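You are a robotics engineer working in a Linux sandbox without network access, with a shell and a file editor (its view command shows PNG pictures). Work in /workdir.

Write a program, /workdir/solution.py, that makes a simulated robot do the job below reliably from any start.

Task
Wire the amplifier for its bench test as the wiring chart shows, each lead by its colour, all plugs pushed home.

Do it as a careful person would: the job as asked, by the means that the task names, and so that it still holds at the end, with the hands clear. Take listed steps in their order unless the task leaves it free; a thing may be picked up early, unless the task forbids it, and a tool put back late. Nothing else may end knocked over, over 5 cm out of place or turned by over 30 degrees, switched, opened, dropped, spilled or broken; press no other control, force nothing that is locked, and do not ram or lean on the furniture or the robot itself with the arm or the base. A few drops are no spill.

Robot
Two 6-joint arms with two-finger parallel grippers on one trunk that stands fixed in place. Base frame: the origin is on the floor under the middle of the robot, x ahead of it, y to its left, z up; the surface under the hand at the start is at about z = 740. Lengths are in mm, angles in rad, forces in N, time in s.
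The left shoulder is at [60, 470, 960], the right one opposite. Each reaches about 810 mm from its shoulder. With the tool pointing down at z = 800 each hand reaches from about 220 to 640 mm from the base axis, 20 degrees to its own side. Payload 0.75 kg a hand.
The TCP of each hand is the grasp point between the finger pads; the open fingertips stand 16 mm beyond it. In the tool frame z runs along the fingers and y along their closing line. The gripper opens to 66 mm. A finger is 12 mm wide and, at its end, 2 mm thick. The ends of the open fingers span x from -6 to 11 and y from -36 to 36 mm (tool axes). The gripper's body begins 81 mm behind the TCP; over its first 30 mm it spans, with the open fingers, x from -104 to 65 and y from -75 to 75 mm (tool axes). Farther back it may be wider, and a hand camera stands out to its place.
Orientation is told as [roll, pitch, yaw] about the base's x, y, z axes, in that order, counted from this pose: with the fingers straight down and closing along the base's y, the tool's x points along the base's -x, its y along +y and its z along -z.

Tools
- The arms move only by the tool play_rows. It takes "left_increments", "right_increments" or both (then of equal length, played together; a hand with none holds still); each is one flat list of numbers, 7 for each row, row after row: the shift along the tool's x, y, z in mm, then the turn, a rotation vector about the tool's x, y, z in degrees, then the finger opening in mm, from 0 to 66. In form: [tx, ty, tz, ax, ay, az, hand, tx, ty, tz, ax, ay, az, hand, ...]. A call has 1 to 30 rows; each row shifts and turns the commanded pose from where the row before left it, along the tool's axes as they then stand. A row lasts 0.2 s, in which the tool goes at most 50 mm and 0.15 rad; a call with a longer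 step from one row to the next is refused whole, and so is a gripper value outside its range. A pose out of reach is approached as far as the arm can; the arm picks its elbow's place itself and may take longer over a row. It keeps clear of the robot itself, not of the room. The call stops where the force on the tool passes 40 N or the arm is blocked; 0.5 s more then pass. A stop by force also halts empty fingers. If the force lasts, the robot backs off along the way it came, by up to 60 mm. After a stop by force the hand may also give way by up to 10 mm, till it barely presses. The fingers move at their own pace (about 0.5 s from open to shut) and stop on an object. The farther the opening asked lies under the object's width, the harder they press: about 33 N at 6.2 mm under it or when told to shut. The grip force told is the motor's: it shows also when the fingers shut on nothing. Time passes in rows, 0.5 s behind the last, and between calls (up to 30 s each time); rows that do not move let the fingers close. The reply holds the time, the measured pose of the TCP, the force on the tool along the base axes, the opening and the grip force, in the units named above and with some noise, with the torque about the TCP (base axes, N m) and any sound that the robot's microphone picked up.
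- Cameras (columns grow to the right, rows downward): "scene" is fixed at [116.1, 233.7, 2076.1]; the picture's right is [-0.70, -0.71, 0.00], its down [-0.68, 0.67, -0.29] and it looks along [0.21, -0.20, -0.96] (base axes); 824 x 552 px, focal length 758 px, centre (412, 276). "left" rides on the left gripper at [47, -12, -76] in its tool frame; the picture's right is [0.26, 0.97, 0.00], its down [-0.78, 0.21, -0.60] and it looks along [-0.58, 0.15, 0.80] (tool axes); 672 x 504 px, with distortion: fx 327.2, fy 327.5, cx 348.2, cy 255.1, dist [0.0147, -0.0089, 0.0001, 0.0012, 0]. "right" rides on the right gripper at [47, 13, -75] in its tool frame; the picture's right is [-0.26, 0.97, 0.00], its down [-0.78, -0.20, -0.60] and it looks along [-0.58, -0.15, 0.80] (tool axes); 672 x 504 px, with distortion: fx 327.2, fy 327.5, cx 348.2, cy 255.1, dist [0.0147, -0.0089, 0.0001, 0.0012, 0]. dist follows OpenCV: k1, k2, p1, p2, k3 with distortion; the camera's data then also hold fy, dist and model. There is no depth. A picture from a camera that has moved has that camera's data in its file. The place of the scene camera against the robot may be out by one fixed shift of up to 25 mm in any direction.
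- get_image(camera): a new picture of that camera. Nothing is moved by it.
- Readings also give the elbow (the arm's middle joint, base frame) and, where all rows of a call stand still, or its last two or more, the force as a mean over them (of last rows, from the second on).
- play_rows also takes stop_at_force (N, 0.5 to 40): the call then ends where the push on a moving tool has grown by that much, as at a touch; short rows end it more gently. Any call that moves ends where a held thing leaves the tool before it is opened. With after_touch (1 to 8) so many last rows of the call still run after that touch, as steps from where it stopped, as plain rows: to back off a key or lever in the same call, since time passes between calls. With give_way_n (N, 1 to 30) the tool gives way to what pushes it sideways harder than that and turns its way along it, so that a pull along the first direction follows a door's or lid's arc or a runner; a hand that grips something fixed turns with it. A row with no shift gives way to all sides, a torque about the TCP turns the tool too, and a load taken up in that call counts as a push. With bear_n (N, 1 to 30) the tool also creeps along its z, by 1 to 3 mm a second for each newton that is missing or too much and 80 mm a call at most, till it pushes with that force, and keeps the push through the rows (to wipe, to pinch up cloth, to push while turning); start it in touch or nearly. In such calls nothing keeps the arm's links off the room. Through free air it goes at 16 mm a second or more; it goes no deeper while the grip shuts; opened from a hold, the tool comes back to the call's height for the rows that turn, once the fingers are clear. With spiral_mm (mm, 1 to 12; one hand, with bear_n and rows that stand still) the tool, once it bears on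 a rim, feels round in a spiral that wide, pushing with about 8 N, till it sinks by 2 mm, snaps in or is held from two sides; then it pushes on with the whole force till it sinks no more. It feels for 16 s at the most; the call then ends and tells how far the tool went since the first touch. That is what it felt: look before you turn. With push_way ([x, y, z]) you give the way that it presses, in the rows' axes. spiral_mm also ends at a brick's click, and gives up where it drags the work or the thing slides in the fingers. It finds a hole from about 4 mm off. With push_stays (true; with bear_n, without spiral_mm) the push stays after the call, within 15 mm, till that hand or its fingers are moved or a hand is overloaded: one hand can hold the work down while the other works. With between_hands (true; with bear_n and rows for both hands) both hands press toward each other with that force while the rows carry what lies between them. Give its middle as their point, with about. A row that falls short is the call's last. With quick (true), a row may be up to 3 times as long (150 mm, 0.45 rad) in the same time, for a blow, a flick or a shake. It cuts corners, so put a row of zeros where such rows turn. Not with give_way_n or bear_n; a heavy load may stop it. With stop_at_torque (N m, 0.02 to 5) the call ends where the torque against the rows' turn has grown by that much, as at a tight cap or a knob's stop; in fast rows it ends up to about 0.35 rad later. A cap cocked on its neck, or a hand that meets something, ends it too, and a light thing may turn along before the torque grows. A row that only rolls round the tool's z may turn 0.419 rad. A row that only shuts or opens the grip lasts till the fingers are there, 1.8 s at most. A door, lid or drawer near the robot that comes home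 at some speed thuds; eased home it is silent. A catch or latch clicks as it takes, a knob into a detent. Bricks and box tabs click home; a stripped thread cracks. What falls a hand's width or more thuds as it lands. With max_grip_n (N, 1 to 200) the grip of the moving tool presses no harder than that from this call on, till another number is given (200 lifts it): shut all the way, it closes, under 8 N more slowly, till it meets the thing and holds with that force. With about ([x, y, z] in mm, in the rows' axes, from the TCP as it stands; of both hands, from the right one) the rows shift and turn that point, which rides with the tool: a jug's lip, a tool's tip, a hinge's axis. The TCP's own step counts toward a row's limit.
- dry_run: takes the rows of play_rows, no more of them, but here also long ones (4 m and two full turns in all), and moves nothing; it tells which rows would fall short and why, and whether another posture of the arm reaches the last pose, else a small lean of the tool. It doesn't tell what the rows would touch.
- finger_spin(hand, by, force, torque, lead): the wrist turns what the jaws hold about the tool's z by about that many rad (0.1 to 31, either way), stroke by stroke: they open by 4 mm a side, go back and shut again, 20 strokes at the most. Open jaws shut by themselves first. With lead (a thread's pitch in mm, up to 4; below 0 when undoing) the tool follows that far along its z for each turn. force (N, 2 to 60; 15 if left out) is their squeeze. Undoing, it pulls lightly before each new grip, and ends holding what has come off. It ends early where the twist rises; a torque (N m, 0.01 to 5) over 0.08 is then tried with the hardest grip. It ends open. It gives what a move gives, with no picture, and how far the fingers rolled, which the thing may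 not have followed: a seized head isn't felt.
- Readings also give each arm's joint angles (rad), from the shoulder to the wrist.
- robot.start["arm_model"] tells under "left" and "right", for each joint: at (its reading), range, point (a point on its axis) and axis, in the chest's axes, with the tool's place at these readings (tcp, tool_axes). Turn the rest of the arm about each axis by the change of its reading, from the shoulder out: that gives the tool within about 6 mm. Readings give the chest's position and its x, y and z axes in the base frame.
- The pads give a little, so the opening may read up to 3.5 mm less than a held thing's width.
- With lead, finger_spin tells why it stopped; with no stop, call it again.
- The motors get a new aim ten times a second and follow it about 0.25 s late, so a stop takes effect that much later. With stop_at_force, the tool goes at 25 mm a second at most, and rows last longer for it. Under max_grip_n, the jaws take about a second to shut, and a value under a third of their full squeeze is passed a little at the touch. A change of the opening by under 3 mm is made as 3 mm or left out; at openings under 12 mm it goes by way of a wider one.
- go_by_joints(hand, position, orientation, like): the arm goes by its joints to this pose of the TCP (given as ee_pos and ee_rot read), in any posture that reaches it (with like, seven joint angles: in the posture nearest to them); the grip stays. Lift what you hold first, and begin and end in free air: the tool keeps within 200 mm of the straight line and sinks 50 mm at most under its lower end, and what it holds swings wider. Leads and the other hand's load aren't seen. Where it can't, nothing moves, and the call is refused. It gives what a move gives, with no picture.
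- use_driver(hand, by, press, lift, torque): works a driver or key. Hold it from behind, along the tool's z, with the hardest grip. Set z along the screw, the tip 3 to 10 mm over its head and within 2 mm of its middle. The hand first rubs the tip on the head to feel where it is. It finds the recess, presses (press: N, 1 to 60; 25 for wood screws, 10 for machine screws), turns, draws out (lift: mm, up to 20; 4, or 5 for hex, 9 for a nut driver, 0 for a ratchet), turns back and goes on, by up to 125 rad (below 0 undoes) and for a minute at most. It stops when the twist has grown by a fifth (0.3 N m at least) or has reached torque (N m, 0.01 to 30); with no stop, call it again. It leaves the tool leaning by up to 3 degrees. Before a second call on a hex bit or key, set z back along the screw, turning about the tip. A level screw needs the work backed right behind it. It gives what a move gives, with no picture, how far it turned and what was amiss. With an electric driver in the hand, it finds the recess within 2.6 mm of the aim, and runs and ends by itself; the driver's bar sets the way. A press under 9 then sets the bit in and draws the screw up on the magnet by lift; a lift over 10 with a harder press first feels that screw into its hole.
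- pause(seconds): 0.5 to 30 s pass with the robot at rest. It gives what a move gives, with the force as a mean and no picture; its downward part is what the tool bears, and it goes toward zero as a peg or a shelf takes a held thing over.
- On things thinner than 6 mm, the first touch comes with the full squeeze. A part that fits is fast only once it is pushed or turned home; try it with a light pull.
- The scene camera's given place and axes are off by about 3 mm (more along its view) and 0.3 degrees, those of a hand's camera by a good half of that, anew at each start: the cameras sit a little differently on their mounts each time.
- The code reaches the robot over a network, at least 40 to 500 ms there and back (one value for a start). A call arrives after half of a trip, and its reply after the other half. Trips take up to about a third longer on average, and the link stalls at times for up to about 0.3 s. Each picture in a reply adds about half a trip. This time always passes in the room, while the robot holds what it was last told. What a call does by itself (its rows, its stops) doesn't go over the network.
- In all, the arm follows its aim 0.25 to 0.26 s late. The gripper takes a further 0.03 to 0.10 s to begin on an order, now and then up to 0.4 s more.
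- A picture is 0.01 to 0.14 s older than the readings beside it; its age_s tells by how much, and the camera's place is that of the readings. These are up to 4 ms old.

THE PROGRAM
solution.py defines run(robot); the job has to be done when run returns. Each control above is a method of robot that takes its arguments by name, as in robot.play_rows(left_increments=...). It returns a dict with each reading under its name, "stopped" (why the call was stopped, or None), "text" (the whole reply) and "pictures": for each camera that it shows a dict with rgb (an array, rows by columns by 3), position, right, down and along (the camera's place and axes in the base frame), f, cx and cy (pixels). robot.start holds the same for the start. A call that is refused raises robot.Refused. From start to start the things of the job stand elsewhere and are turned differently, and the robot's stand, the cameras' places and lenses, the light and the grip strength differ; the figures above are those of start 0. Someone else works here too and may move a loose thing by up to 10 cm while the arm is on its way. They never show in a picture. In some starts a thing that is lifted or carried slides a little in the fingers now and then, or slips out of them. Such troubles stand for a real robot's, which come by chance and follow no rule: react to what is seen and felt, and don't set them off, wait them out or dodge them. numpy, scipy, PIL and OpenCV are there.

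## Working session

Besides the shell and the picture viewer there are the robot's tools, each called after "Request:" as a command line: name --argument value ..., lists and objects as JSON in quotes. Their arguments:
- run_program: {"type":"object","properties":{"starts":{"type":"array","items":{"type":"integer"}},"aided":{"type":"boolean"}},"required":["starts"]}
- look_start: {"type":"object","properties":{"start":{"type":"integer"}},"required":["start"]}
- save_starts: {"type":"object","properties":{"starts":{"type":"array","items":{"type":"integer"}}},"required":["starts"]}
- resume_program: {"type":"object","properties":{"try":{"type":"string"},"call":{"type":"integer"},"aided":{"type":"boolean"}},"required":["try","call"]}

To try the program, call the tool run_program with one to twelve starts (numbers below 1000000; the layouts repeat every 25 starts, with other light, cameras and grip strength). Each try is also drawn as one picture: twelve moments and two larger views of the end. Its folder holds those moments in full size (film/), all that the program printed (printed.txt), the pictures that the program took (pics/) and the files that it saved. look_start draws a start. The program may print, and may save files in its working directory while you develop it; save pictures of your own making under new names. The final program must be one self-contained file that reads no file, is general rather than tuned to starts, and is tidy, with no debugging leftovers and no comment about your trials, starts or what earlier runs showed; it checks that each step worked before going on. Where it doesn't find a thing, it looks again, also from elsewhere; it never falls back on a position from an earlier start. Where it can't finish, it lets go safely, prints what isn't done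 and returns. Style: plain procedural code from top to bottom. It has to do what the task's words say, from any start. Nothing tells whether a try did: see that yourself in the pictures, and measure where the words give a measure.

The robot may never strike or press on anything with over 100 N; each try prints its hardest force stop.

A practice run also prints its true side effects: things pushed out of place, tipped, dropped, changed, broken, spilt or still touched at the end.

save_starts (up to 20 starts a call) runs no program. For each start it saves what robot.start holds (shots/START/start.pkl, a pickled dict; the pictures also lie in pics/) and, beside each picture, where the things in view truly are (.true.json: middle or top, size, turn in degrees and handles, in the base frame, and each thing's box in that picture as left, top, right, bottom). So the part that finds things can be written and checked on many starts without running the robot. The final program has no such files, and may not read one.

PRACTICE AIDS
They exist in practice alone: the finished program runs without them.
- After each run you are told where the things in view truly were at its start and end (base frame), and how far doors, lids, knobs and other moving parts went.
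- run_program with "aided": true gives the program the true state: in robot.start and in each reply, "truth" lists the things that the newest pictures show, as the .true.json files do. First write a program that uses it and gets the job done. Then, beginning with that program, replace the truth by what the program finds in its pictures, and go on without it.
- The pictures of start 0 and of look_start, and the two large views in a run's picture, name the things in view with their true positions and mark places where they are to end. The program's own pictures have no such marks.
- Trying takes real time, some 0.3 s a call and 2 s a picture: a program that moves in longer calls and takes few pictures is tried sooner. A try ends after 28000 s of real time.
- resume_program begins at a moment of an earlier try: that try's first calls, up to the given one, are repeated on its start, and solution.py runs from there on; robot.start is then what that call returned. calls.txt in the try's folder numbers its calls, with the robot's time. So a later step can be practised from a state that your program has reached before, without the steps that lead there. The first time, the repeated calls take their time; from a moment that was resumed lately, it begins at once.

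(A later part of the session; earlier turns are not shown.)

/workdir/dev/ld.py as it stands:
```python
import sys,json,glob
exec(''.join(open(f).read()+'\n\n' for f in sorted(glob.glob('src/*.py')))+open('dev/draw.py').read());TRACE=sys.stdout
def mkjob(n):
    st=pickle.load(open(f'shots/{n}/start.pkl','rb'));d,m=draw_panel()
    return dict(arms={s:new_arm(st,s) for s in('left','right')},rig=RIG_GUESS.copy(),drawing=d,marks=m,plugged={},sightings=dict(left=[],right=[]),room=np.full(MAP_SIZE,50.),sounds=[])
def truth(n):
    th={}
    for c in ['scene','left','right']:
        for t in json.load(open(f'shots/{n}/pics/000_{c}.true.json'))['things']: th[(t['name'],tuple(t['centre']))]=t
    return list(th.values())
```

View /workdir/v/a.png

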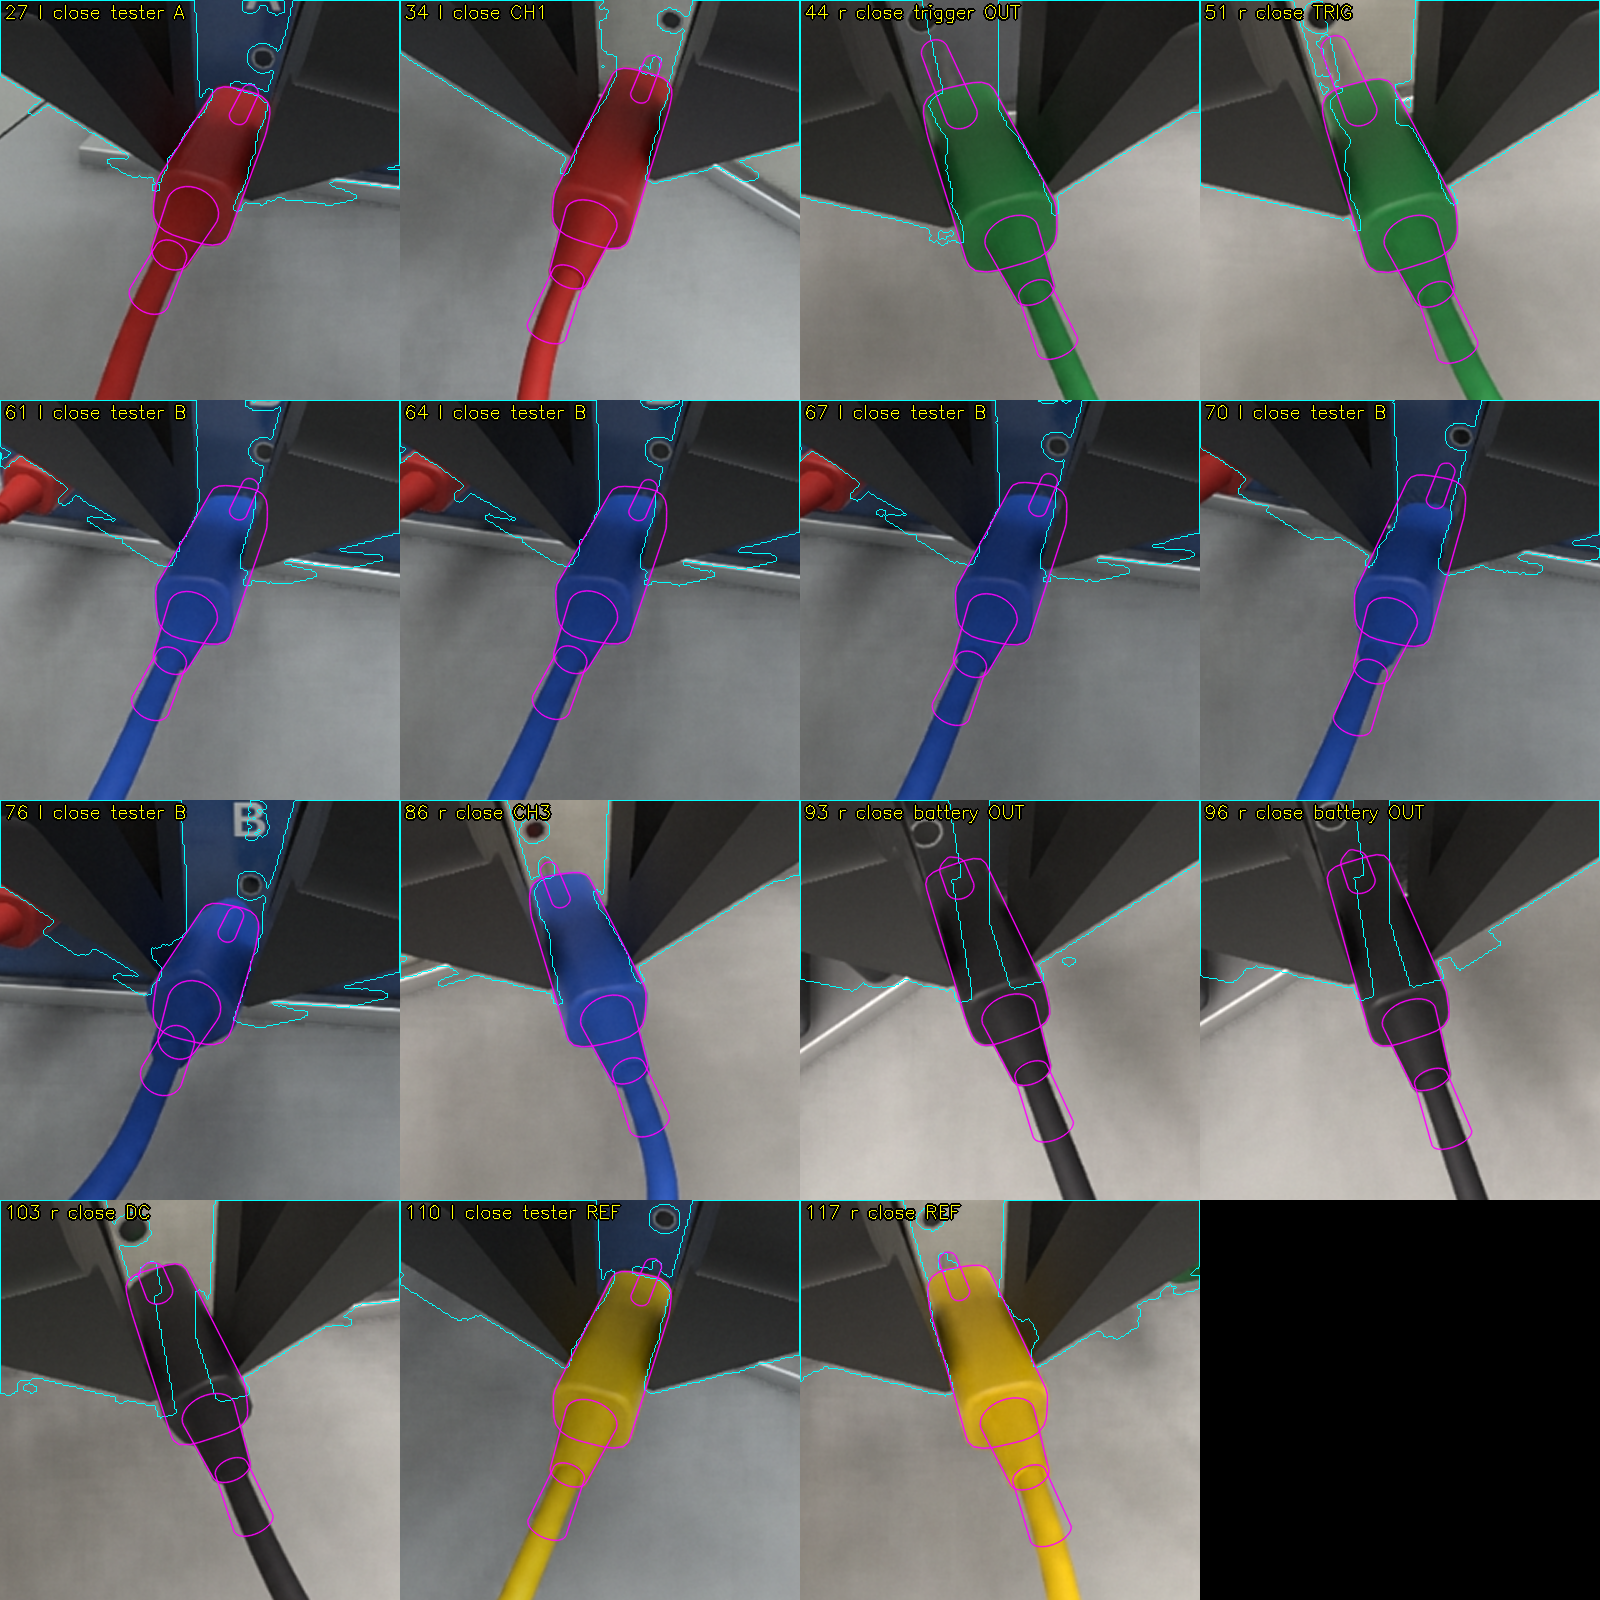

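```bash
cd /workdir && python3 - <<'EOF'
import os,glob,re
d='runs/012_start1/'
F=sorted(glob.glob(d+'pics/*.png'),key=lambda f:int(os.path.basename(f).split('_')[0]))
calls=open(d+'calls.txt').read().split('\n');print(calls[:5])
t0=os.path.getmtime(d+'solution.py')
print([(int(os.path.basename(f).split('_')[0]),round(os.path.getmtime(f)-t0)) for f in F][3:])
EOF
awk '/== direct blue tester B 1.749/,/held \[ 1.7 -1./' runs/012_start1/trace.txt | cut -c1-190
```

```text
['1 1.2 s go_by_joints', '2 3.7 s play_rows', '3 4.5 s go_by_joints', '4 7.0 s play_rows', '5 7.1 s get_image']
[(6, -1798148133), (8, -1798148133), (11, -1798148133), (13, -1798148133), (16, -1798148133), (18, -1798148133), (22, -1798148133), (25, -1798148133), (27, -1798148133), (30, -1798148133), (32, -1798148133), (35, -1798148133), (37, -1798148133), (40, -1798148133), (44, -1798148133), (46, -1798148133), (49, -1798148133), (53, -1798148133), (58, -1798148133), (79, -1798148133), (83, -1798148133), (88, -1798148133), (109, -1798148133), (111, -1798148133), (116, -1798148133), (125, -1798148133), (127, -1798148133), (132, -1798148133), (155, -1798148133), (160, -1798148133), (162, -1798148133), (166, -1798148133), (175, -1798148133), (178, -1798148133), (182, -1798148133), (211, -1798148133), (217, -1798148133), (219, -1798148133), (223, -1798148133), (241, -1798148133), (243, -1798148133), (247, -1798148133), (256, -1798148133), (258, -1798148133), (262, -1798148133), (296, -1798148133), (301, -1798148133), (303, -1798148133), (307, -1798148133), (315, -1798148133), (318, -1798148133), (322, -1798148133), (360, -1798148133), (366, -1798148133), (368, -1798148133), (372, -1798148133), (384, -1798148133), (386, -1798148133), (390, -1798148133), (399, -1798148133), (401, -1798148133), (405, -1798148133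), (423, -1798148133), (426, -1798148133), (430, -1798148133), (447, -1798148133), (450, -1798148133), (454, -1798148133), (470, -1798148133), (474, -1798148133), (478, -1798148133), (498, -1798148133), (501, -1798148133), (505, -1798148133), (513, -1798148133), (515, -1798148133), (519, -1798148133), (545, -1798148133), (549, -1798148133), (551, -1798148133), (555, -1798148133), (572, -1798148133), (575, -1798148133), (579, -1798148133), (588, -1798148133), (590, -1798148133), (594, -1798148133), (622, -1798148133), (626, -1798148133), (628, -1798148133), (632, -1798148133), (640, -1798148133), (642, -1798148133), (646, -1798148133), (663, -1798148133), (666, -1798148133), (670, -1798148133), (692, -1798148133), (696, -1798148133), (698, -1798148133), (702, -1798148133), (710, -1798148133), (712, -1798148133), (716, -1798148133), (742, -1798148133), (747, -1798148133), (749, -1798148133), (753, -1798148133), (762, -1798148133), (764, -1798148133), (768, -1798148133), (796, -1798148133), (800, -1798148133), (804, -1798148133), (808, -1798148133), (816, -1798148133), (818, -1798148133), (822, -1798148133), (849, -1798148133)]
== direct blue tester B 1.749023113929557 left {'tilt': 20, 'roll': 10, 'flip': 0, 'along': 16.0, 'height': 1.0, 'opening': 19.7}
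   way 0 straight 18
     c271 l t=444 [457.4  18.7 811. ] q [-84 101 101 -10  74  90] lag [  2 -11  -4  -4  -3   2] F [-9.4, 11.1, 2.1] gap 19.9  
   PIC 54 hover blue
   hover [ 1.  -0.5 -1.9 -3.9  2.8  0.8]
     c272 l t=446 [454.9  10.5 791.5] q [-86 106  99  -9  71  87] lag [ -2  -4 -15  -4  -4  -1] F [-6.9, 9.7, 2.4] gap 19.9  
     c273 l t=447 [459.5   7.3 779.5] q [-85 110  95  -9  71  88] lag [  3  -9 -10  -2  -7  -2] F [-9.1, 9.0, 3.6] gap 19.9  
     c274 l t=448 [460.    4.5 775.3] q [-86 111  93  -9  71  87] lag [ -2  -9  -6  -8 -10   2] F [-7.6, 9.6, 4.1] gap 20.0  
   off [-0.3 -0.2 -0.2  0.   0.2  0.1]
   PIC 55 near blue
   near [-0.9 -0.7  3.2  2.1 -2.3 -0.8] agree 0.87 [465.5  -2.1 746.9] [-0.5 -0.6]
     c275 l t=449 [461.8   3.9 771.6] q [-85 112  93 -10  70  89] lag [  2  -6 -13  -4  -1   4] F [-9.1, 9.8, 3.5] gap 19.9  
     c276 l t=450 [463.9   1.8 768.1] q [-85 114  90  -9  71  89] lag [-5 -9 -1 -8 -6  5] F [-9.1, 12.0, 4.4] gap 20.0  
     c277 l t=452 [465.8  -0.5 766.3] q [-85 115  89 -10  70  89] lag [ -7 -10   2  -6  -3  -2] F [0.5, 2.2, 4.4] gap 19.9  
     c278 l t=453 [465.7  -0.6 765.3] q [-85 115  89 -10  70  90] lag [ -9  -5   1   1   6 -10] F [-0.3, 2.0, 4.2] gap 20.0  
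     c279 l t=454 [465.5   0.3 763.9] q [-85 115  90 -10  70  88] lag [-10   0  -8  -5   8   0] F [-0.5, 3.7, 5.5] gap 20.2  
   off [ 0.1  3.  -2.4 -0.5 -0.2 -0.2]
     c280 l t=455 [468.7  -0.7 771. ] q [-85 114  89 -10  69  89] lag [-14  10  -7   0  10  -6] F [4.2, -3.2, 2.4] gap 13.0  stopped in row 1 (left hand): the force on the tool passed its li
!! setback stopped in row 1 (left hand): the force on the tool passed its limit at 40 N (the readings are from after the stop); the commanded pose is now the measured one
     c281 l t=456 [468.1  -0.9 770.7] q [-85 114  90  -9  69  88] lag [  3   0  -1 -10   1   8] F [-2.3, 4.4, 1.8] gap 23.0  
     c282 l t=458 [455.   17.3 813.9] q [-85 100 103  -9  72  89] lag [  8 -39   6  -3   0   4] F [10.4, -12.0, -5.1] gap 23.0  
     c283 l t=459 [454.2  18.4 811.9] q [-85  99 103  -9  72  89] lag [ -1 -19  -8  -5   5   3] F [3.1, -3.6, 0.6] gap 23.0  
   way 0 straight 17
     c284 l t=463 [345.2  39.2 971.9] q [-110   69   99   30  133 -109] lag [ -2 -45 -18   1   5  -4] F [0.5, -0.3, -6.1] gap 65.8  
   PIC 56 scan
   tips [array([247.4, 153. ]), array([460. , 206.8])] [array([247.1, 153.2]), array([460.2, 206.8])]
   marks 7 good 7 median 0.52 rig [ 555.9 -108.4  778.7    0.2] [ 1.7 -0.3 -0.1 -3.9  1.8 -0.5 -0.   0.2 -0.   0.5] [-0.5  0.1  0.2]
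   found blue [array([428.5,  -1.9, 744.7, -89.8]), array([471.2,  -6.2, 745.6, -96.3])]
== direct blue tester B 2.1918350227232395 left {'tilt': 20, 'roll': 10, 'flip': 0, 'along': 16.0, 'height': 1.0, 'opening': 19.7}
   way 0 straight 19
     c285 l t=469 [460.5  17.3 808.9] q [-82 103  97 -15  78 105] lag [  6   4 -31  -6  13   7] F [-10.8, 10.3, 1.5] gap 19.7  
   PIC 57 hover blue
   hover [ 0.8 -0.8  0.9 -1.3  0.2 -0.1]
     c286 l t=470 [462.    4.7 792.3] q [-84 110  90 -15  77 104] lag [  1  -1 -20  -7  -4   1] F [-9.3, 10.9, 3.0] gap 19.7  
     c287 l t=471 [466.7   3.6 782.7] q [-83 113  88 -15  77 104] lag [  4  -4 -17  -5  -3   4] F [-10.2, 10.3, 4.2] gap 19.7  
     c288 l t=472 [466.4   0.9 777.7] q [-84 114  86 -16  76 104] lag [ -3  -3 -17  -3  -1  -2] F [-4.9, 6.4, 2.8] gap 19.7  
   off [-0.4  0.7 -0.1 -0.1 -0.1 -0.1]
   PIC 58 near blue
   near [-0.4  0.1  0.2 -1.3 -0.3 -0.3] agree 0.87 [470.5  -6.6 746.6] [-0.1 -0.8]
     c289 l t=474 [466.5  -1.5 772. ] q [-84 116  84 -16  77 105] lag [ -3  -2 -16   1   4   3] F [-10.6, 11.7, 3.7] gap 19.7  
     c290 l t=475 [468.9  -3.  770. ] q [-84 117  83 -15  77 104] lag [ -4   2 -15  -4  -4   2] F [-7.7, 9.2, 6.2] gap 19.7  
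     c291 l t=476 [469.8  -4.3 768.5] q [-84 118  82 -16  76 105] lag [ -5  10 -17   0   0   3] F [-9.3, 11.5, 8.5] gap 19.5  
     c292 l t=477 [470.4  -5.8 767.7] q [-84 119  81 -16  76 105] lag [ -6  16 -13   2   5  -3] F [-9.9, 11.6, 11.4] gap 19.2  
     c293 l t=478 [470.8  -6.4 767.1] q [-84 119  81 -16  76 104] lag [ -7  22 -11   3   0   0] F [-5.0, 9.3, 13.8] gap 18.9  
   off [-3.2  3.8 -4.9 -0.5 -0.6 -0.2]
     c294 l t=480 [471.2  -6.8 766.1] q [-84 119  81 -16  76 105] lag [-7 19 -8  1  2 -3] F [-8.7, 12.0, 12.9] gap 12.0  
     c295 l t=481 [459.4  16.  804.4] q [-82 105  95 -16  79 106] lag [  5 -54   2   4   6  -3] F [9.5, -12.4, -6.1] gap 11.6  
   PIC 59 held blue
   held [ 1.4  0.1 -0.9 -8.6  2.9  2.2] agree 0.98
   roll 0 0.5034658061045248
   way 1 straight 21
     c296 l t=487 [476.6 162.1 784.3] q [ -81   91  133   61   77 -107] lag [ 2 -8 -8  3 -2 -2] F [-7.4, 7.5, 3.2] gap 11.3  
   PIC 60 far tester B
   held [ 1.4 -1.  -3.6 -8.2  9.  -0.5] agree 0.80
   not registered
     c297 l t=488 [488.6 161.1 799.6] q [ -81   89  131   67   77 -112] lag [  2 -50 -15   5   5  -4] F [0.8, -0.2, -5.7] gap 11.3  
        pin [-33.2   1.6  -0.9] [ 1.4  7.2 -2. ] None
     c298 l t=489 [498.6 158.3 798.1] q [ -81   91  129   70   76 -116] lag [  5  -6 -10   3  -3   2] F [-7.2, 6.6, 2.7] gap 11.3  
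        pin [-22.6  -1.   -1.2] [ 0.8  3.9 -0.9] None
     c299 l t=490 [503.  159.2 799. ] q [ -80   91  128   72   76 -118] lag [  4  -4 -11   9  -5  -1] F [-5.1, 4.7, 3.7] gap 11.3  
        pin [-17.9   0.1   0.1] [ 0.4  2.  -0.3] None
   PIC 61 close tester B
   held [ 1.4 -1.1 -3.3 -8.1  8.6 -0.6] agree 0.79
   socket 0.0 None
     c300 l t=492 [507.1 160.8 797.4] q [ -79   92  128   73   75 -118] lag [  3  -3 -17   2   0   0] F [-6.7, 6.8, 3.8] gap 11.3  
        pin [-13.7   1.5  -0.9] [0.2 0.9 0. ] None
     c301 l t=493 [510.5 159.4 798.4] q [ -79   93  126   72   76 -118] lag [  4  -4 -12   3   0   3] F [-7.5, 8.7, 2.7] gap 11.3  
        pin [-10.3   0.2   0.2] [ 0.2  0.5 -0.1] None
     c302 l t=494 [512.9 160.2 798.5] q [ -79   93  126   72   75 -117] lag [  3  -1 -16   6  -2   2] F [-7.7, 7.0, 2.5] gap 11.3  
        pin [-7.9  1.   0.3] [0.1 0.4 0.3] None
     c303 l t=495 [515.2 159.1 797.4] q [ -79   94  124   72   76 -116] lag [  3  -4 -13   6  -3  -4] F [-8.0, 7.1, 2.3] gap 11.3  
        pin [-5.5 -0.3 -0.8] [-0.   0.3  0.3] None
     c304 l t=496 [517.1 158.6 797.6] q [ -78   94  124   72   76 -116] lag [ 3 -7 -9 10 -3 -7] F [-7.9, 7.3, 2.9] gap 11.3  
        pin [-3.6 -0.9 -0.6] [ 0.2  0.3 -0.1] None
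     c305 l t=497 [517.3 160.6 796.9] q [ -78   94  124   74   76 -117] lag [  5 -53  -1  -8  -3  15] F [7.9, -8.9, -4.0] gap 11.3  
        pin [-3.2  1.4 -1. ] [ 0.   0.3 -0.2] None
     c306 l t=498 [517.7 161.7 796.4] q [ -78   94  124   73   75 -117] lag [  1  -4 -20   1   8   6] F [-8.3, 7.6, 2.2] gap 11.3  
        pin [-3.   2.6 -1.7] [ 0.4 -0.2  0.1] None
     c307 l t=499 [516.9 157.1 797.5] q [ -79   95  124   73   75 -117] lag [ -1  -4 -21  -4  10  12] F [-7.5, 8.6, 2.7] gap 11.3  
        pin [-3.7 -2.2 -0.5] [0.  0.1 0.5] 0.0
     c308 l t=500 [519.1 161.  800. ] q [ -78   94  124   73   75 -117] lag [  3 -47  -7   3   0   4] F [8.0, -9.3, -5.9] gap 11.3  
        pin [-1.5  1.7  2. ] [-0.2 -0.1  0.2] 2.5
     c309 l t=501 [519.8 159.2 798.6] q [ -78   94  124   73   75 -117] lag [ -1  -2 -23   2   8   5] F [-9.7, 8.2, 2.5] gap 11.3  
        pin [-0.8 -0.2  0.6] [-0.3 -0.2  0.3] 2.5
     c310 l t=502 [519.4 158.9 798.1] q [ -78   94  123   72   75 -116] lag [ 10  -2 -24   3   5   6] F [-9.9, 7.1, 2.9] gap 11.3  
        pin [-1.2 -0.5  0.1] [-0.3 -0.2  0.2] 2.5
     c311 l t=503 [519.6 159.  797.6] q [ -78   95  123   72   75 -117] lag [ 13  -5 -24   5   5  13] F [-12.8, 6.6, 4.7] gap 11.3  
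        pin [-1.  -0.3 -0.4] [-0.2 -0.1  0.1] 5.0
     c312 l t=504 [520.  159.  797.4] q [ -78   95  123   72   76 -116] lag [ 17  -8 -21  13   0   4] F [-18.5, 8.9, 3.8] gap 11.3  
        pin [-0.6 -0.3 -0.7] [-0.4 -0.2  0.4] 7.5
     c313 l t=506 [520.1 159.2 797.2] q [ -78   95  123   72   76 -116] lag [ 21  -8 -26  15   2   4] F [-17.4, 5.8, 3.5] gap 11.3  
        pin [-0.6 -0.2 -0.9] [-0.2  0.   0.4] 10.0
     c314 l t=507 [520.1 159.  797.3] q [ -78   95  123   72   76 -116] lag [ 14  -7 -22  10   0   6] F [-17.0, 8.2, 3.8] gap 11.3  
        pin [-0.6 -0.2 -0.8] [-0.1  0.1  0.3] 6.25
     c315 l t=508 [519.7 161.1 798.7] q [ -78   94  124   72   75 -116] lag [  1 -46 -10   1   1   7] F [9.0, -8.8, -5.3] gap 11.3  
        pin [-1.   1.9  0.6] [-0.1  0.1  0.4] 0.0
   PIC 62 failed tester B
     c316 l t=510 [494.1 157.2 800.4] q [ -82   89  133   75   73 -123] lag [ -2 -46  -3   4  -2   3] F [8.0, -8.2, -5.8] gap 11.3  
   way 0 straight 1
     c317 l t=511 [476.4 158.8 799.5] q [ -84   86  139   77   73 -128] lag [ -5 -47   4   8  -8 -10] F [8.4, -8.7, -6.1] gap 11.3  
   PIC 63 far tester B
   held [ 1.7 -1.  -3.5 -8.3  8.2 -0.6] agree 0.79
```

```bash
cd /workdir && python3 dev/rv.py 012 53,54,55,57,58,59 0
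```

```text
(no output)
```

View /workdir/v/a.png

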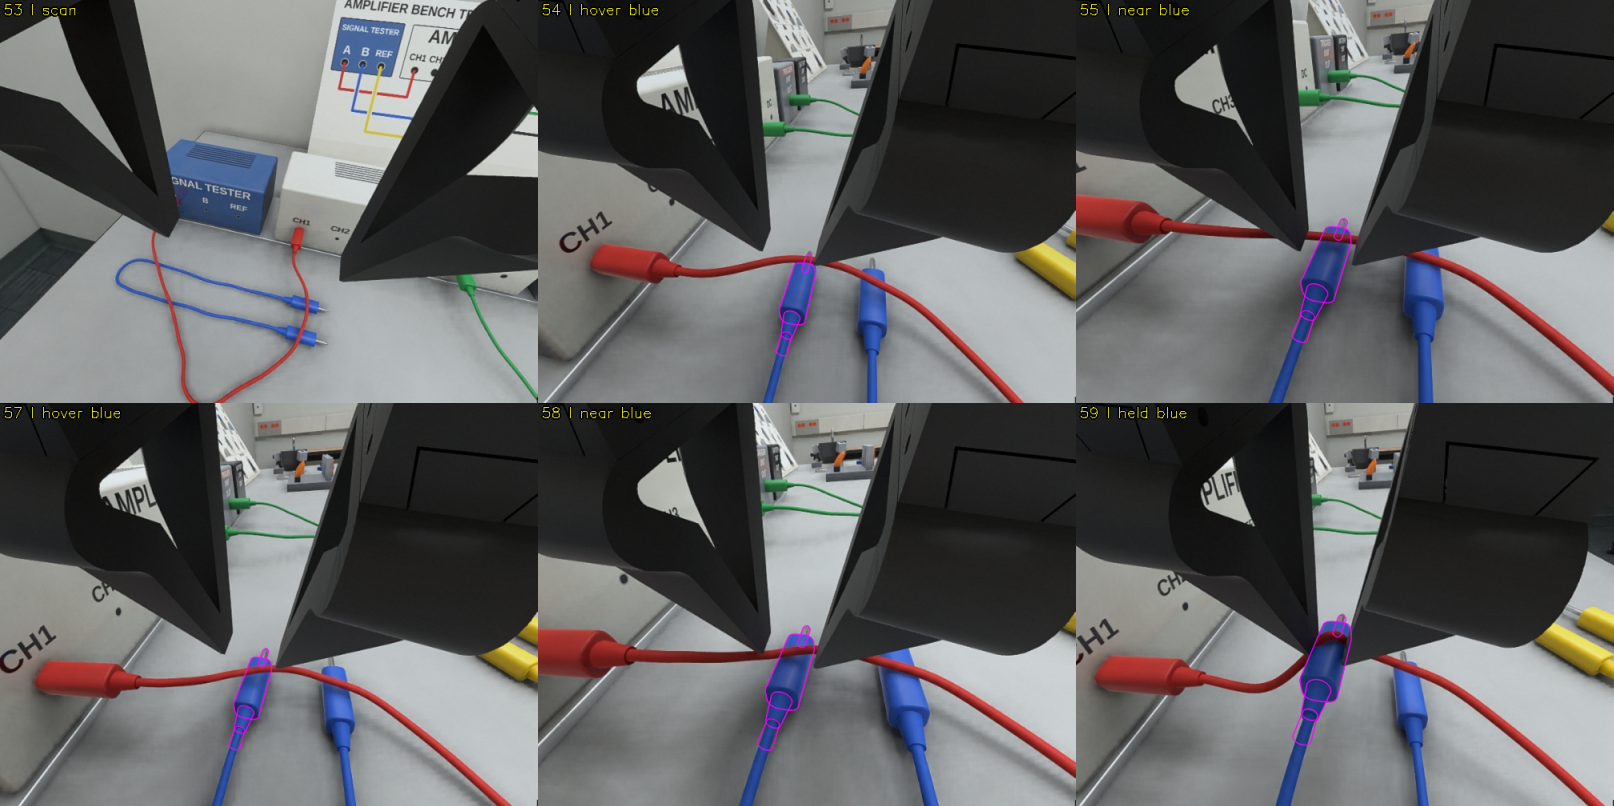

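```bash
cd /workdir && cat > dev/pins.py <<'EOF'
import re,sys,glob
for run in sys.argv[1:]:
  s='';snap=False
  for l in open(glob.glob(f'runs/{run}*')[0]+'/trace.txt'):
    if 'PIC' in l and ('close' in l or 'home' in l or 'failed' in l):
        if 'close' in l: s='\n'+l.strip()+': '
        else: print(s,l.split()[2].upper());s=''
    if l.startswith('     c'): snap='snap' in l
    m=re.match(r'\s+pin \[(.*?)\] \[(.*?)\] (\S+)',l)
    if m and s:
        p=[float(x) for x in m[1].split()];s+=f"{p[0]:.1f}({p[1]:.1f},{p[2]:.1f})"+('' if m[3]=='None' else f'F{float(m[3]):.0f}')+('*SNAP' if snap else '')+' '
EOF
python3 dev/pins.py 012
```

```text
PIC 27 close tester A: -12.0(-0.5,0.6) -10.0(-0.7,-0.5) -7.8(0.1,0.4) -5.9(0.6,-0.2) -4.5(0.1,-0.4) -2.8(0.9,0.2) -1.6(0.1,0.4) -1.1(-0.4,-1.0)F0 0.2(0.3,-0.4)F2 0.2(0.3,-0.5)F2 0.5(-0.0,-0.3)F5 3.4(-0.2,0.4)F8 6.8(0.0,0.4)F8 7.3(0.0,0.7)F8 8.3(-0.0,0.2)F10 8.9(-0.0,0.2)F10 11.0(-0.1,0.3)F12 13.2(0.1,0.7)F12*SNAP 13.3(0.0,0.6)F6 13.3(-0.1,0.5)F0  HOME

PIC 34 close CH1: -13.9(-0.6,-0.2) -9.5(-1.1,0.3) -6.8(-1.0,1.3) -5.4(-0.7,-0.2) -4.2(-0.2,0.4) -3.3(-0.1,-0.2) -1.3(0.4,-0.8) 0.0(0.6,0.3)F0 0.5(0.1,0.5)F0 1.6(0.4,0.8)F2 3.8(-0.3,-0.1)F2 4.5(-0.5,-0.2)F2 4.8(-0.4,-0.2)F2 5.9(-0.3,0.2)F5 7.3(-0.2,-0.0)F5 8.0(-0.2,-0.1)F5 8.7(-0.2,-0.0)F5 8.8(-0.2,-0.2)F5 8.9(-0.2,-0.0)F8 9.4(-0.1,-0.1)F10 10.1(-0.1,-0.3)F12 10.4(-0.2,-0.3)F12 10.5(-0.1,-0.3)F15 13.8(0.2,0.9)F18*SNAP 14.0(0.1,0.7)F9 14.1(-0.1,0.5)F0  HOME

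PIC 44 close trigger OUT: -12.8(-0.3,0.4) -9.9(-0.2,-0.8) -8.0(0.1,-0.4) -4.5(0.2,-0.1) -4.2(-0.3,0.1) -3.6(-0.3,0.3) -0.9(-0.3,-0.3) 0.4(0.1,0.1)F0 2.0(0.8,-0.7)F0 2.0(-0.1,-0.5)F0 4.4(0.2,0.1)F2 4.9(0.2,-0.0)F2 7.2(0.1,0.2)F5 9.4(0.4,0.2)F5 10.2(-0.0,-0.1)F5 10.8(0.4,-0.2)F5 11.2(0.3,-0.2)F5 11.9(0.3,-0.1)F8 12.2(0.3,-0.1)F8 14.3(0.3,-0.1)F10 16.6(0.4,-0.1)F10 18.0(0.3,-0.1)F10 18.7(0.4,-0.2)F10 18.8(0.3,-0.2)F10 18.9(0.4,-0.2)F12 22.3(0.3,-0.2)F15 24.5(0.4,-0.0)F15 26.9(0.4,-0.0)F15 29.8(0.2,-0.2)F15*SNAP 30.0(0.2,-0.2)F8 30.0(0.1,-0.2)F0  HOME

PIC 51 close TRIG: -14.6(-1.1,0.2) -10.2(0.8,-0.8) -8.3(0.2,0.1) -6.5(1.1,0.3) -3.6(0.7,-0.3) -3.8(0.0,-0.3) -1.8(0.9,-0.9) -0.6(-0.7,-0.9)F0 0.1(-0.4,-0.1)F0 1.0(0.3,-0.2)F0 2.6(-0.0,-0.1)F0 4.0(-0.2,0.2)F0 5.8(0.5,-0.1)F0 7.0(0.0,-0.0)F0 8.3(0.3,0.3)F0 9.7(0.4,-0.3)F0 10.1(0.4,-0.3)F0 11.6(0.2,-0.4)F2 11.9(0.2,-0.4)F2 14.4(0.0,-0.2)F5 15.2(0.2,-0.4)F5 16.3(0.0,-0.2)F5 16.9(0.1,-0.2)F5 17.6(0.3,-0.2)F5 17.8(0.3,-0.2)F5 18.4(-0.1,-0.3)F8 18.8(-0.1,-0.4)F10 20.0(-0.0,-0.3)F12 20.5(0.0,-0.4)F12 21.8(0.4,-0.2)F15 23.3(0.1,-0.1)F15 24.1(0.4,-0.3)F15 26.4(0.3,-0.1)F15 28.6(0.1,-0.0)F15*SNAP 28.9(0.1,0.0)F8 28.7(0.0,-0.1)F0  HOME

PIC 61 close tester B: -13.7(1.5,-0.9) -10.3(0.2,0.2) -7.9(1.0,0.3) -5.5(-0.3,-0.8) -3.6(-0.9,-0.6) -3.2(1.4,-1.0) -3.0(2.6,-1.7) -3.7(-2.2,-0.5)F0 -1.5(1.7,2.0)F2 -0.8(-0.2,0.6)F2 -1.2(-0.5,0.1)F2 -1.0(-0.3,-0.4)F5 -0.6(-0.3,-0.7)F8 -0.6(-0.2,-0.9)F10 -0.6(-0.2,-0.8)F6 -1.0(1.9,0.6)F0  FAILED

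PIC 64 close tester B: -13.0(-0.7,-1.2) -10.8(-0.8,-0.4) -6.3(0.5,0.4) -5.7(0.1,-0.5) -4.6(0.3,-0.6) -2.7(-1.1,0.3) -2.1(-0.4,0.3) -1.1(1.3,0.2)F0 -1.0(0.6,0.1)F0 -1.0(0.6,0.0)F2 -0.9(0.7,-0.1)F5 -0.9(0.6,-0.1)F8 -1.0(0.7,-0.2)F10 -0.7(-0.4,0.2)F6 -1.4(1.9,0.3)F0  FAILED

PIC 67 close tester B: -13.7(0.6,-0.2) -9.7(-1.1,-0.2) -7.0(1.8,-0.3) -5.2(-0.1,1.0) -3.7(-0.3,-0.6) -3.5(-0.3,-0.6) -2.4(1.1,-0.4) -1.1(-0.6,1.2)F0 -0.6(-2.2,-0.1)F0 -0.9(0.4,-2.2)F2 -0.4(0.9,-1.8)F5 -0.1(0.9,-1.3)F8 0.3(0.5,-0.5)F10 -0.1(0.5,-2.1)F6 -0.1(-0.5,-1.1)F0  FAILED

PIC 76 close tester B: -12.9(0.2,-0.7) -10.8(0.9,-0.1) -7.7(-0.1,0.2) -5.2(0.0,-0.1) -3.8(0.0,-0.0) -2.5(0.0,0.3) -2.1(-0.2,0.5) -0.2(0.6,-0.6)F0 1.5(0.6,-1.1)F0 1.8(0.5,-1.1)F0 3.1(0.5,-1.1)F2 4.8(0.4,-1.0)F2 5.5(0.3,-1.1)F2 5.5(0.3,-1.2)F2 5.5(0.2,-1.4)F5 5.7(0.2,-1.4)F8 5.7(0.2,-1.5)F10 5.6(0.3,-1.4)F12 5.7(0.3,-1.7)F15 5.7(0.3,-1.6)F18 6.1(0.5,-2.1)F20 12.5(0.8,2.5)F22*SNAP 13.2(-0.0,1.5)F11 13.2(-0.1,1.2)F0  HOME

PIC 86 close CH3: -12.5(-0.8,-0.1) -9.9(-0.4,0.5) -7.5(0.6,-0.7) -4.1(0.6,0.3) -3.2(-0.3,0.3) -4.1(0.3,-0.4) -3.4(-0.7,-0.2) -3.4(-1.3,-1.9)F0 -0.3(-4.6,-0.8)F2 -0.2(-2.7,-2.1)F2 0.7(-1.5,-1.5)F5 1.7(-0.3,-0.4)F5 2.2(-0.3,-0.5)F5 3.9(-0.5,-0.7)F8 4.1(-0.6,-0.7)F8 7.3(-0.7,-0.1)F10 7.7(-0.7,-0.1)F10 8.5(-0.6,-0.3)F12 8.6(-0.5,-0.4)F12 8.9(-0.5,-0.3)F15 9.4(-0.5,0.1)F18 9.7(-0.5,0.1)F20 12.1(-0.4,1.3)F22 14.4(-0.1,1.1)F22*SNAP 14.4(0.0,1.0)F11 14.3(-0.0,0.8)F0  HOME

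PIC 93 close battery OUT: -12.0(-1.9,-1.3) -10.1(0.1,-1.3) -8.3(0.3,0.1) -5.1(0.2,1.4) -4.5(-0.7,-0.8) -1.9(0.1,0.1) -1.8(-0.1,-0.4) -0.8(0.4,0.2)F0 -0.5(0.4,0.4)F0 0.1(0.2,-0.0)F2 0.3(0.2,-0.3)F5 0.5(0.3,-0.5)F8 0.6(0.2,-0.6)F10 2.5(0.9,-0.0)F6 2.4(1.2,0.0)F0  FAILED

PIC 96 close battery OUT: -12.4(-0.4,-0.3) -10.1(0.2,-0.3) -8.0(0.1,-0.4) -5.8(-0.0,0.3) -2.4(0.3,0.9) -5.5(-1.0,-1.3) -3.4(-1.3,-0.6) -2.4(-0.1,-0.5)F0 -0.9(-0.0,-0.9)F0 0.2(0.2,-0.6)F0 0.8(-0.0,-0.8)F0 1.8(0.2,-0.8)F2 1.8(0.2,-0.7)F2 2.0(0.3,-0.8)F5 3.9(-0.2,-0.8)F8 4.7(-0.1,-0.9)F8 5.0(-0.1,-1.1)F8 7.8(0.0,-1.2)F10*SNAP 7.9(0.0,-1.2)F5 7.9(-0.0,-1.1)F0  HOME

PIC 103 close DC: -14.5(0.1,-0.2) -10.3(1.1,-1.1) -8.1(0.5,-0.4) -5.8(0.7,-0.3) -4.1(0.0,0.6) -2.8(0.4,1.1) -2.5(-0.1,0.2) -1.5(0.2,-0.3)F0 -1.2(0.0,-0.4)F0 0.2(-2.0,-0.1)F2 0.8(0.8,0.4)F2 1.9(0.9,0.1)F2 2.1(0.8,0.1)F2 2.7(0.9,0.5)F5 3.0(0.9,0.4)F5 3.4(0.9,0.4)F8 4.2(0.8,0.6)F10 4.4(0.9,0.5)F10 4.6(0.8,0.5)F12 5.1(1.0,0.3)F15 5.6(0.9,0.3)F18 8.9(0.9,0.6)F20*SNAP 9.2(0.8,0.5)F10 9.2(0.8,0.5)F0  HOME

PIC 110 close tester REF: -12.6(-0.8,-0.4) -9.9(-0.5,-0.0) -8.6(0.7,-0.5) -5.7(0.1,0.1) -4.8(-0.4,-0.2) -2.6(-0.9,-0.7) -2.4(1.7,-1.7) -3.3(3.2,-2.6)F0 -2.2(3.5,-1.4)F2 -1.3(2.9,-0.6)F2 0.1(2.5,0.7)F2 0.8(1.0,0.9)F2 1.5(0.3,0.7)F2 2.5(-0.4,0.2)F2 4.1(-0.4,0.2)F2 4.6(-0.4,0.1)F2 6.4(-0.1,0.1)F5 6.8(-0.0,0.2)F5 8.1(-0.2,0.2)F8 8.2(-0.2,0.2)F8 9.3(-0.1,0.3)F10 9.4(-0.1,0.3)F10 9.5(-0.1,0.1)F12 9.8(-0.1,0.0)F15 12.8(0.1,0.3)F18*SNAP 13.5(-0.3,0.2)F9 13.5(-0.4,0.2)F0  HOME

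PIC 117 close REF: -14.2(0.2,-1.8) -11.6(0.3,0.7) -7.2(0.8,0.1) -4.9(0.5,-0.5) -4.1(0.2,0.7) -2.3(0.7,0.4) -2.2(-0.9,-0.9) -0.8(-0.7,0.4)F0 -0.3(-0.4,-0.0)F0 1.8(-1.1,0.5)F2 2.9(-0.3,-0.3)F2 3.4(-0.2,-0.4)F2 4.1(-0.1,-0.3)F5 4.3(-0.1,-0.3)F5 4.9(-0.3,-0.4)F8 5.3(-0.2,-0.4)F8 7.3(-0.4,-0.3)F10 9.1(-0.4,-0.5)F10 9.7(0.0,-0.5)F10 10.5(-0.1,-0.4)F12 10.8(-0.1,-0.4)F12 12.5(0.0,-0.3)F15 15.3(-0.2,-0.6)F15*SNAP 15.2(-0.3,-0.6)F8 14.7(0.0,0.0)F0  HOME
```

```bash
cd /workdir && grep -A26 "PIC 110 close" runs/012_start1/trace.txt | tail -24 | paste - - | sed 's/q \[[^]]*\]//; s/gap.*pin/pin/' | cut -c1-170; echo; grep -A26 "PIC 86 close" runs/012_start1/trace.txt | tail -24 | paste - - | sed 's/q \[[^]]*\]//; s/gap.*pin/pin/' | cut -c1-170;  grep -A28 "PIC 117 close" runs/012_start1/trace.txt | tail -26 | paste - - | sed 's/q \[[^]]*\]//; s/gap.*pin/pin/' | cut -c1-170
```

```text
     c602 l t=901 [511.9 112.3 791.4]  lag [  0  -6 -15   1   6   1] F [-8.9, 7.5, 1.9] pin [-12.6  -0.8  -0.4] [-0.8 -0.2 -0.3] None
     c603 l t=902 [514.7 112.6 791.7]  lag [ 1 -8 -8  0 -1 -2] F [-4.2, 3.9, 2.4] pin [-9.9 -0.5 -0. ] [-0.5 -0.   0.1] None
     c604 l t=903 [516.  113.7 791.1]  lag [  1  -5 -18   0   9  -1] F [-9.2, 7.6, 2.8] pin [-8.6  0.7 -0.5] [-0.   0.1  0. ] None
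     c605 l t=904 [518.9 113.2 791.7]  lag [  1  -5 -15  -1   5  -2] F [-9.6, 8.8, 1.5] pin [-5.7  0.1  0.1] [-0.   0.1  0. ] None
     c606 l t=905 [519.7 112.8 791.6]  lag [  2  -4 -19   1  10  -3] F [-9.5, 8.4, 2.6] pin [-4.8 -0.4 -0.2] [ 0.1  0.1 -0. ] None
     c607 l t=906 [522.  112.2 791.2]  lag [  1  -9 -10   4   2  -5] F [-9.7, 8.3, 1.4] pin [-2.6 -0.9 -0.7] [-0.   0.1 -0.1] None
     c608 l t=907 [522.2 114.5 789.8]  lag [  0 -46  -7  -2   2  -2] F [10.3, -9.3, -4.9] pin [-2.4  1.7 -1.7] [-0.   0.2 -0.1] None
     c609 l t=908 [521.4 115.8 788.8]  lag [ -2  -8 -22  -2   6  -2] F [-7.5, 7.6, 1.3] pin [-3.3  3.2 -2.6] [0.2 0.2 0.1] 0.0
     c610 l t=909 [522.4 116.2 789.7]  lag [  0  -7 -25  -1  11  -1] F [-7.6, 7.2, 0.7] pin [-2.2  3.5 -1.4] [0.5 0.4 0.1] 2.5
     c611 l t=910 [523.2 115.7 790.6]  lag [  1  -7 -22  -1   5   1] F [-8.0, 7.1, 1.6] pin [-1.3  2.9 -0.6] [0.5 0.1 0.1] 2.5
     c612 l t=911 [524.6 115.5 791.9]  lag [  1  -5 -21   0   5   0] F [-9.9, 8.4, 1.4] pin [0.1 2.5 0.7] [0.5 0.1 0.2] 2.5
     c613 l t=912 [525.4 114.  792.4]  lag [  3  -6 -15   6  -1  -3] F [-12.0, 8.7, 1.6] pin [0.8 1.  0.9] [ 0.4 -0.   0.2] 2.5

     c457 r t=699 [510.4 -84.8 793.5]  lag [ -4 -19   2 -13 -15  11] F [-9.3, -8.1, 1.5] pin [-12.5  -0.8  -0.1] [-0.9  0.5 -0.1] None
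     c458 r t=700 [513.  -84.4 794. ]  lag [ -6 -17   0  -8 -11   3] F [-6.3, -5.1, 2.8] pin [-9.9 -0.4  0.5] [-0.5  0.6 -0. ] None
     c459 r t=701 [515.4 -83.3 792.9]  lag [ -6 -20   4 -10 -11   2] F [-9.7, -8.8, 2.1] pin [-7.5  0.6 -0.7] [-0.2  0.2 -0.3] None
     c460 r t=702 [518.7 -83.4 793.8]  lag [ -5 -23  11 -12 -14   4] F [-10.8, -9.8, 2.1] pin [-4.1  0.6  0.3] [ 0.   0.2 -0.3] None
     c461 r t=704 [519.6 -84.4 793.7]  lag [ -3 -50  14 -14 -11   7] F [1.8, 2.9, -1.5] pin [-3.2 -0.3  0.3] [ 0.2  0.1 -0.3] None
     c462 r t=704 [518.8 -83.7 793.2]  lag [ -1 -23  10 -14 -10   7] F [-10.2, -9.8, 2.6] pin [-4.1  0.3 -0.4] [ 0.2  0.1 -0.2] None
     c463 r t=706 [519.5 -84.7 793.1]  lag [ -6 -20   3 -10  -6   2] F [-5.3, -4.8, 2.3] pin [-3.4 -0.7 -0.2] [-0.1  0.2 -0.1] None
     c464 r t=707 [519.5 -84.9 791.4]  lag [ -6 -22   0  -7  -6   1] F [-9.2, -7.5, 2.2] pin [-3.4 -1.3 -1.9] [-0.2  0.2  0. ] 0.0
     c465 r t=708 [522.6 -88.3 791.9]  lag [ -3 -20  -3 -11  -5   9] F [-6.6, -4.9, 2.0] pin [-0.3 -4.6 -0.8] [-0.3  0.2 -0.1] 2.5
     c466 r t=709 [522.7 -86.1 791.1]  lag [ -3 -21  -5 -15  -6   2] F [-13.6, -11.9, 1.6] pin [-0.2 -2.7 -2.1] [-0.4  0.1 -0.1] 2.5
     c467 r t=710 [523.6 -85.1 791.9]  lag [ -8 -23  -1 -19  -9   5] F [-10.7, -9.2, 2.7] pin [ 0.7 -1.5 -1.5] [-0.3  0.3 -0.3] 5.0
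     c468 r t=711 [524.5 -84.2 792.9]  lag [-10 -22  -2  -9  -7  -2] F [-5.7, -3.6, 2.4] pin [ 1.7 -0.3 -0.4] [-0.2  0.3 -0.2] 5.0
     c648 r t=966 [ 510.8 -133.5  789.3]  lag [ -4 -19  -7 -12   5   3] F [-9.5, -8.8, 2.3] pin [-14.2   0.2  -1.8] [ 0.2  0.4 -0.2] None
     c649 r t=967 [ 513.4 -133.4  791.7]  lag [ -5 -14 -13  -6   5   0] F [-9.5, -8.7, 2.5] pin [-11.6   0.3   0.7] [0.  0.3 0.1] None
     c650 r t=968 [ 517.9 -133.   791.1]  lag [ -4 -16  -8  -9   3   6] F [-10.5, -8.5, 1.4] pin [-7.2  0.8  0.1] [0.  0.1 0.1] None
     c651 r t=969 [ 520.2 -133.2  790.5]  lag [ -4 -20  -3  -9   0   8] F [-11.0, -9.5, 2.6] pin [-4.9  0.5 -0.5] [0.  0.  0.2] None
     c652 r t=970 [ 521.  -133.3  791.7]  lag [ -5 -20  -3  -7  -1   5] F [-9.6, -8.6, 2.1] pin [-4.1  0.2  0.7] [-0.1  0.1  0.3] None
     c653 r t=971 [ 522.7 -132.8  791.3]  lag [ -5 -20  -2  -7  -4   3] F [-5.6, -4.8, 3.4] pin [-2.3  0.7  0.4] [-0.1 -0.  -0.1] None
     c654 r t=972 [ 522.9 -134.5  790.2]  lag [ -3 -21  -1 -12  -3  11] F [-10.5, -9.3, 1.4] pin [-2.2 -0.9 -0.9] [ 0.1 -0.2 -0. ] None
     c655 r t=974 [ 524.3 -134.   791.4]  lag [ -3 -20  -1  -8  -2  -2] F [-9.7, -9.6, 1.8] pin [-0.8 -0.7  0.4] [-0.1  0.2  0. ] 0.0
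     c656 r t=975 [ 524.7 -133.8  791. ]  lag [ -5 -18  -6  -7   1   3] F [-10.5, -9.3, 1.2] pin [-0.3 -0.4 -0. ] [-0.1 -0.  -0.4] 0.0
     c657 r t=976 [ 526.8 -134.5  791.5]  lag [ -7 -22  -1 -12  -6   7] F [-11.7, -8.7, 2.0] pin [ 1.8 -1.1  0.5] [-0.1 -0.  -0.2] 2.5
     c658 r t=977 [ 528.  -133.8  790.8]  lag [ -7 -23   0 -17  -7  11] F [-11.0, -8.3, 0.1] pin [ 2.9 -0.3 -0.3] [-0.2 -0.  -0.2] 2.5
     c659 r t=978 [ 528.5 -133.8  790.7]  lag [ -8 -21  -6 -15  -8  12] F [-10.8, -6.1, 0.0] pin [ 3.4 -0.2 -0.4] [-0.2  0.2 -0.1] 2.5
     c660 r t=979 [ 529.1 -133.8  790.8]  lag [-13 -21  -9 -21  -1   9] F [-13.5, -7.1, 0.5] pin [ 4.1 -0.1 -0.3] [-0.2  0.2  0.2] 5.0
```

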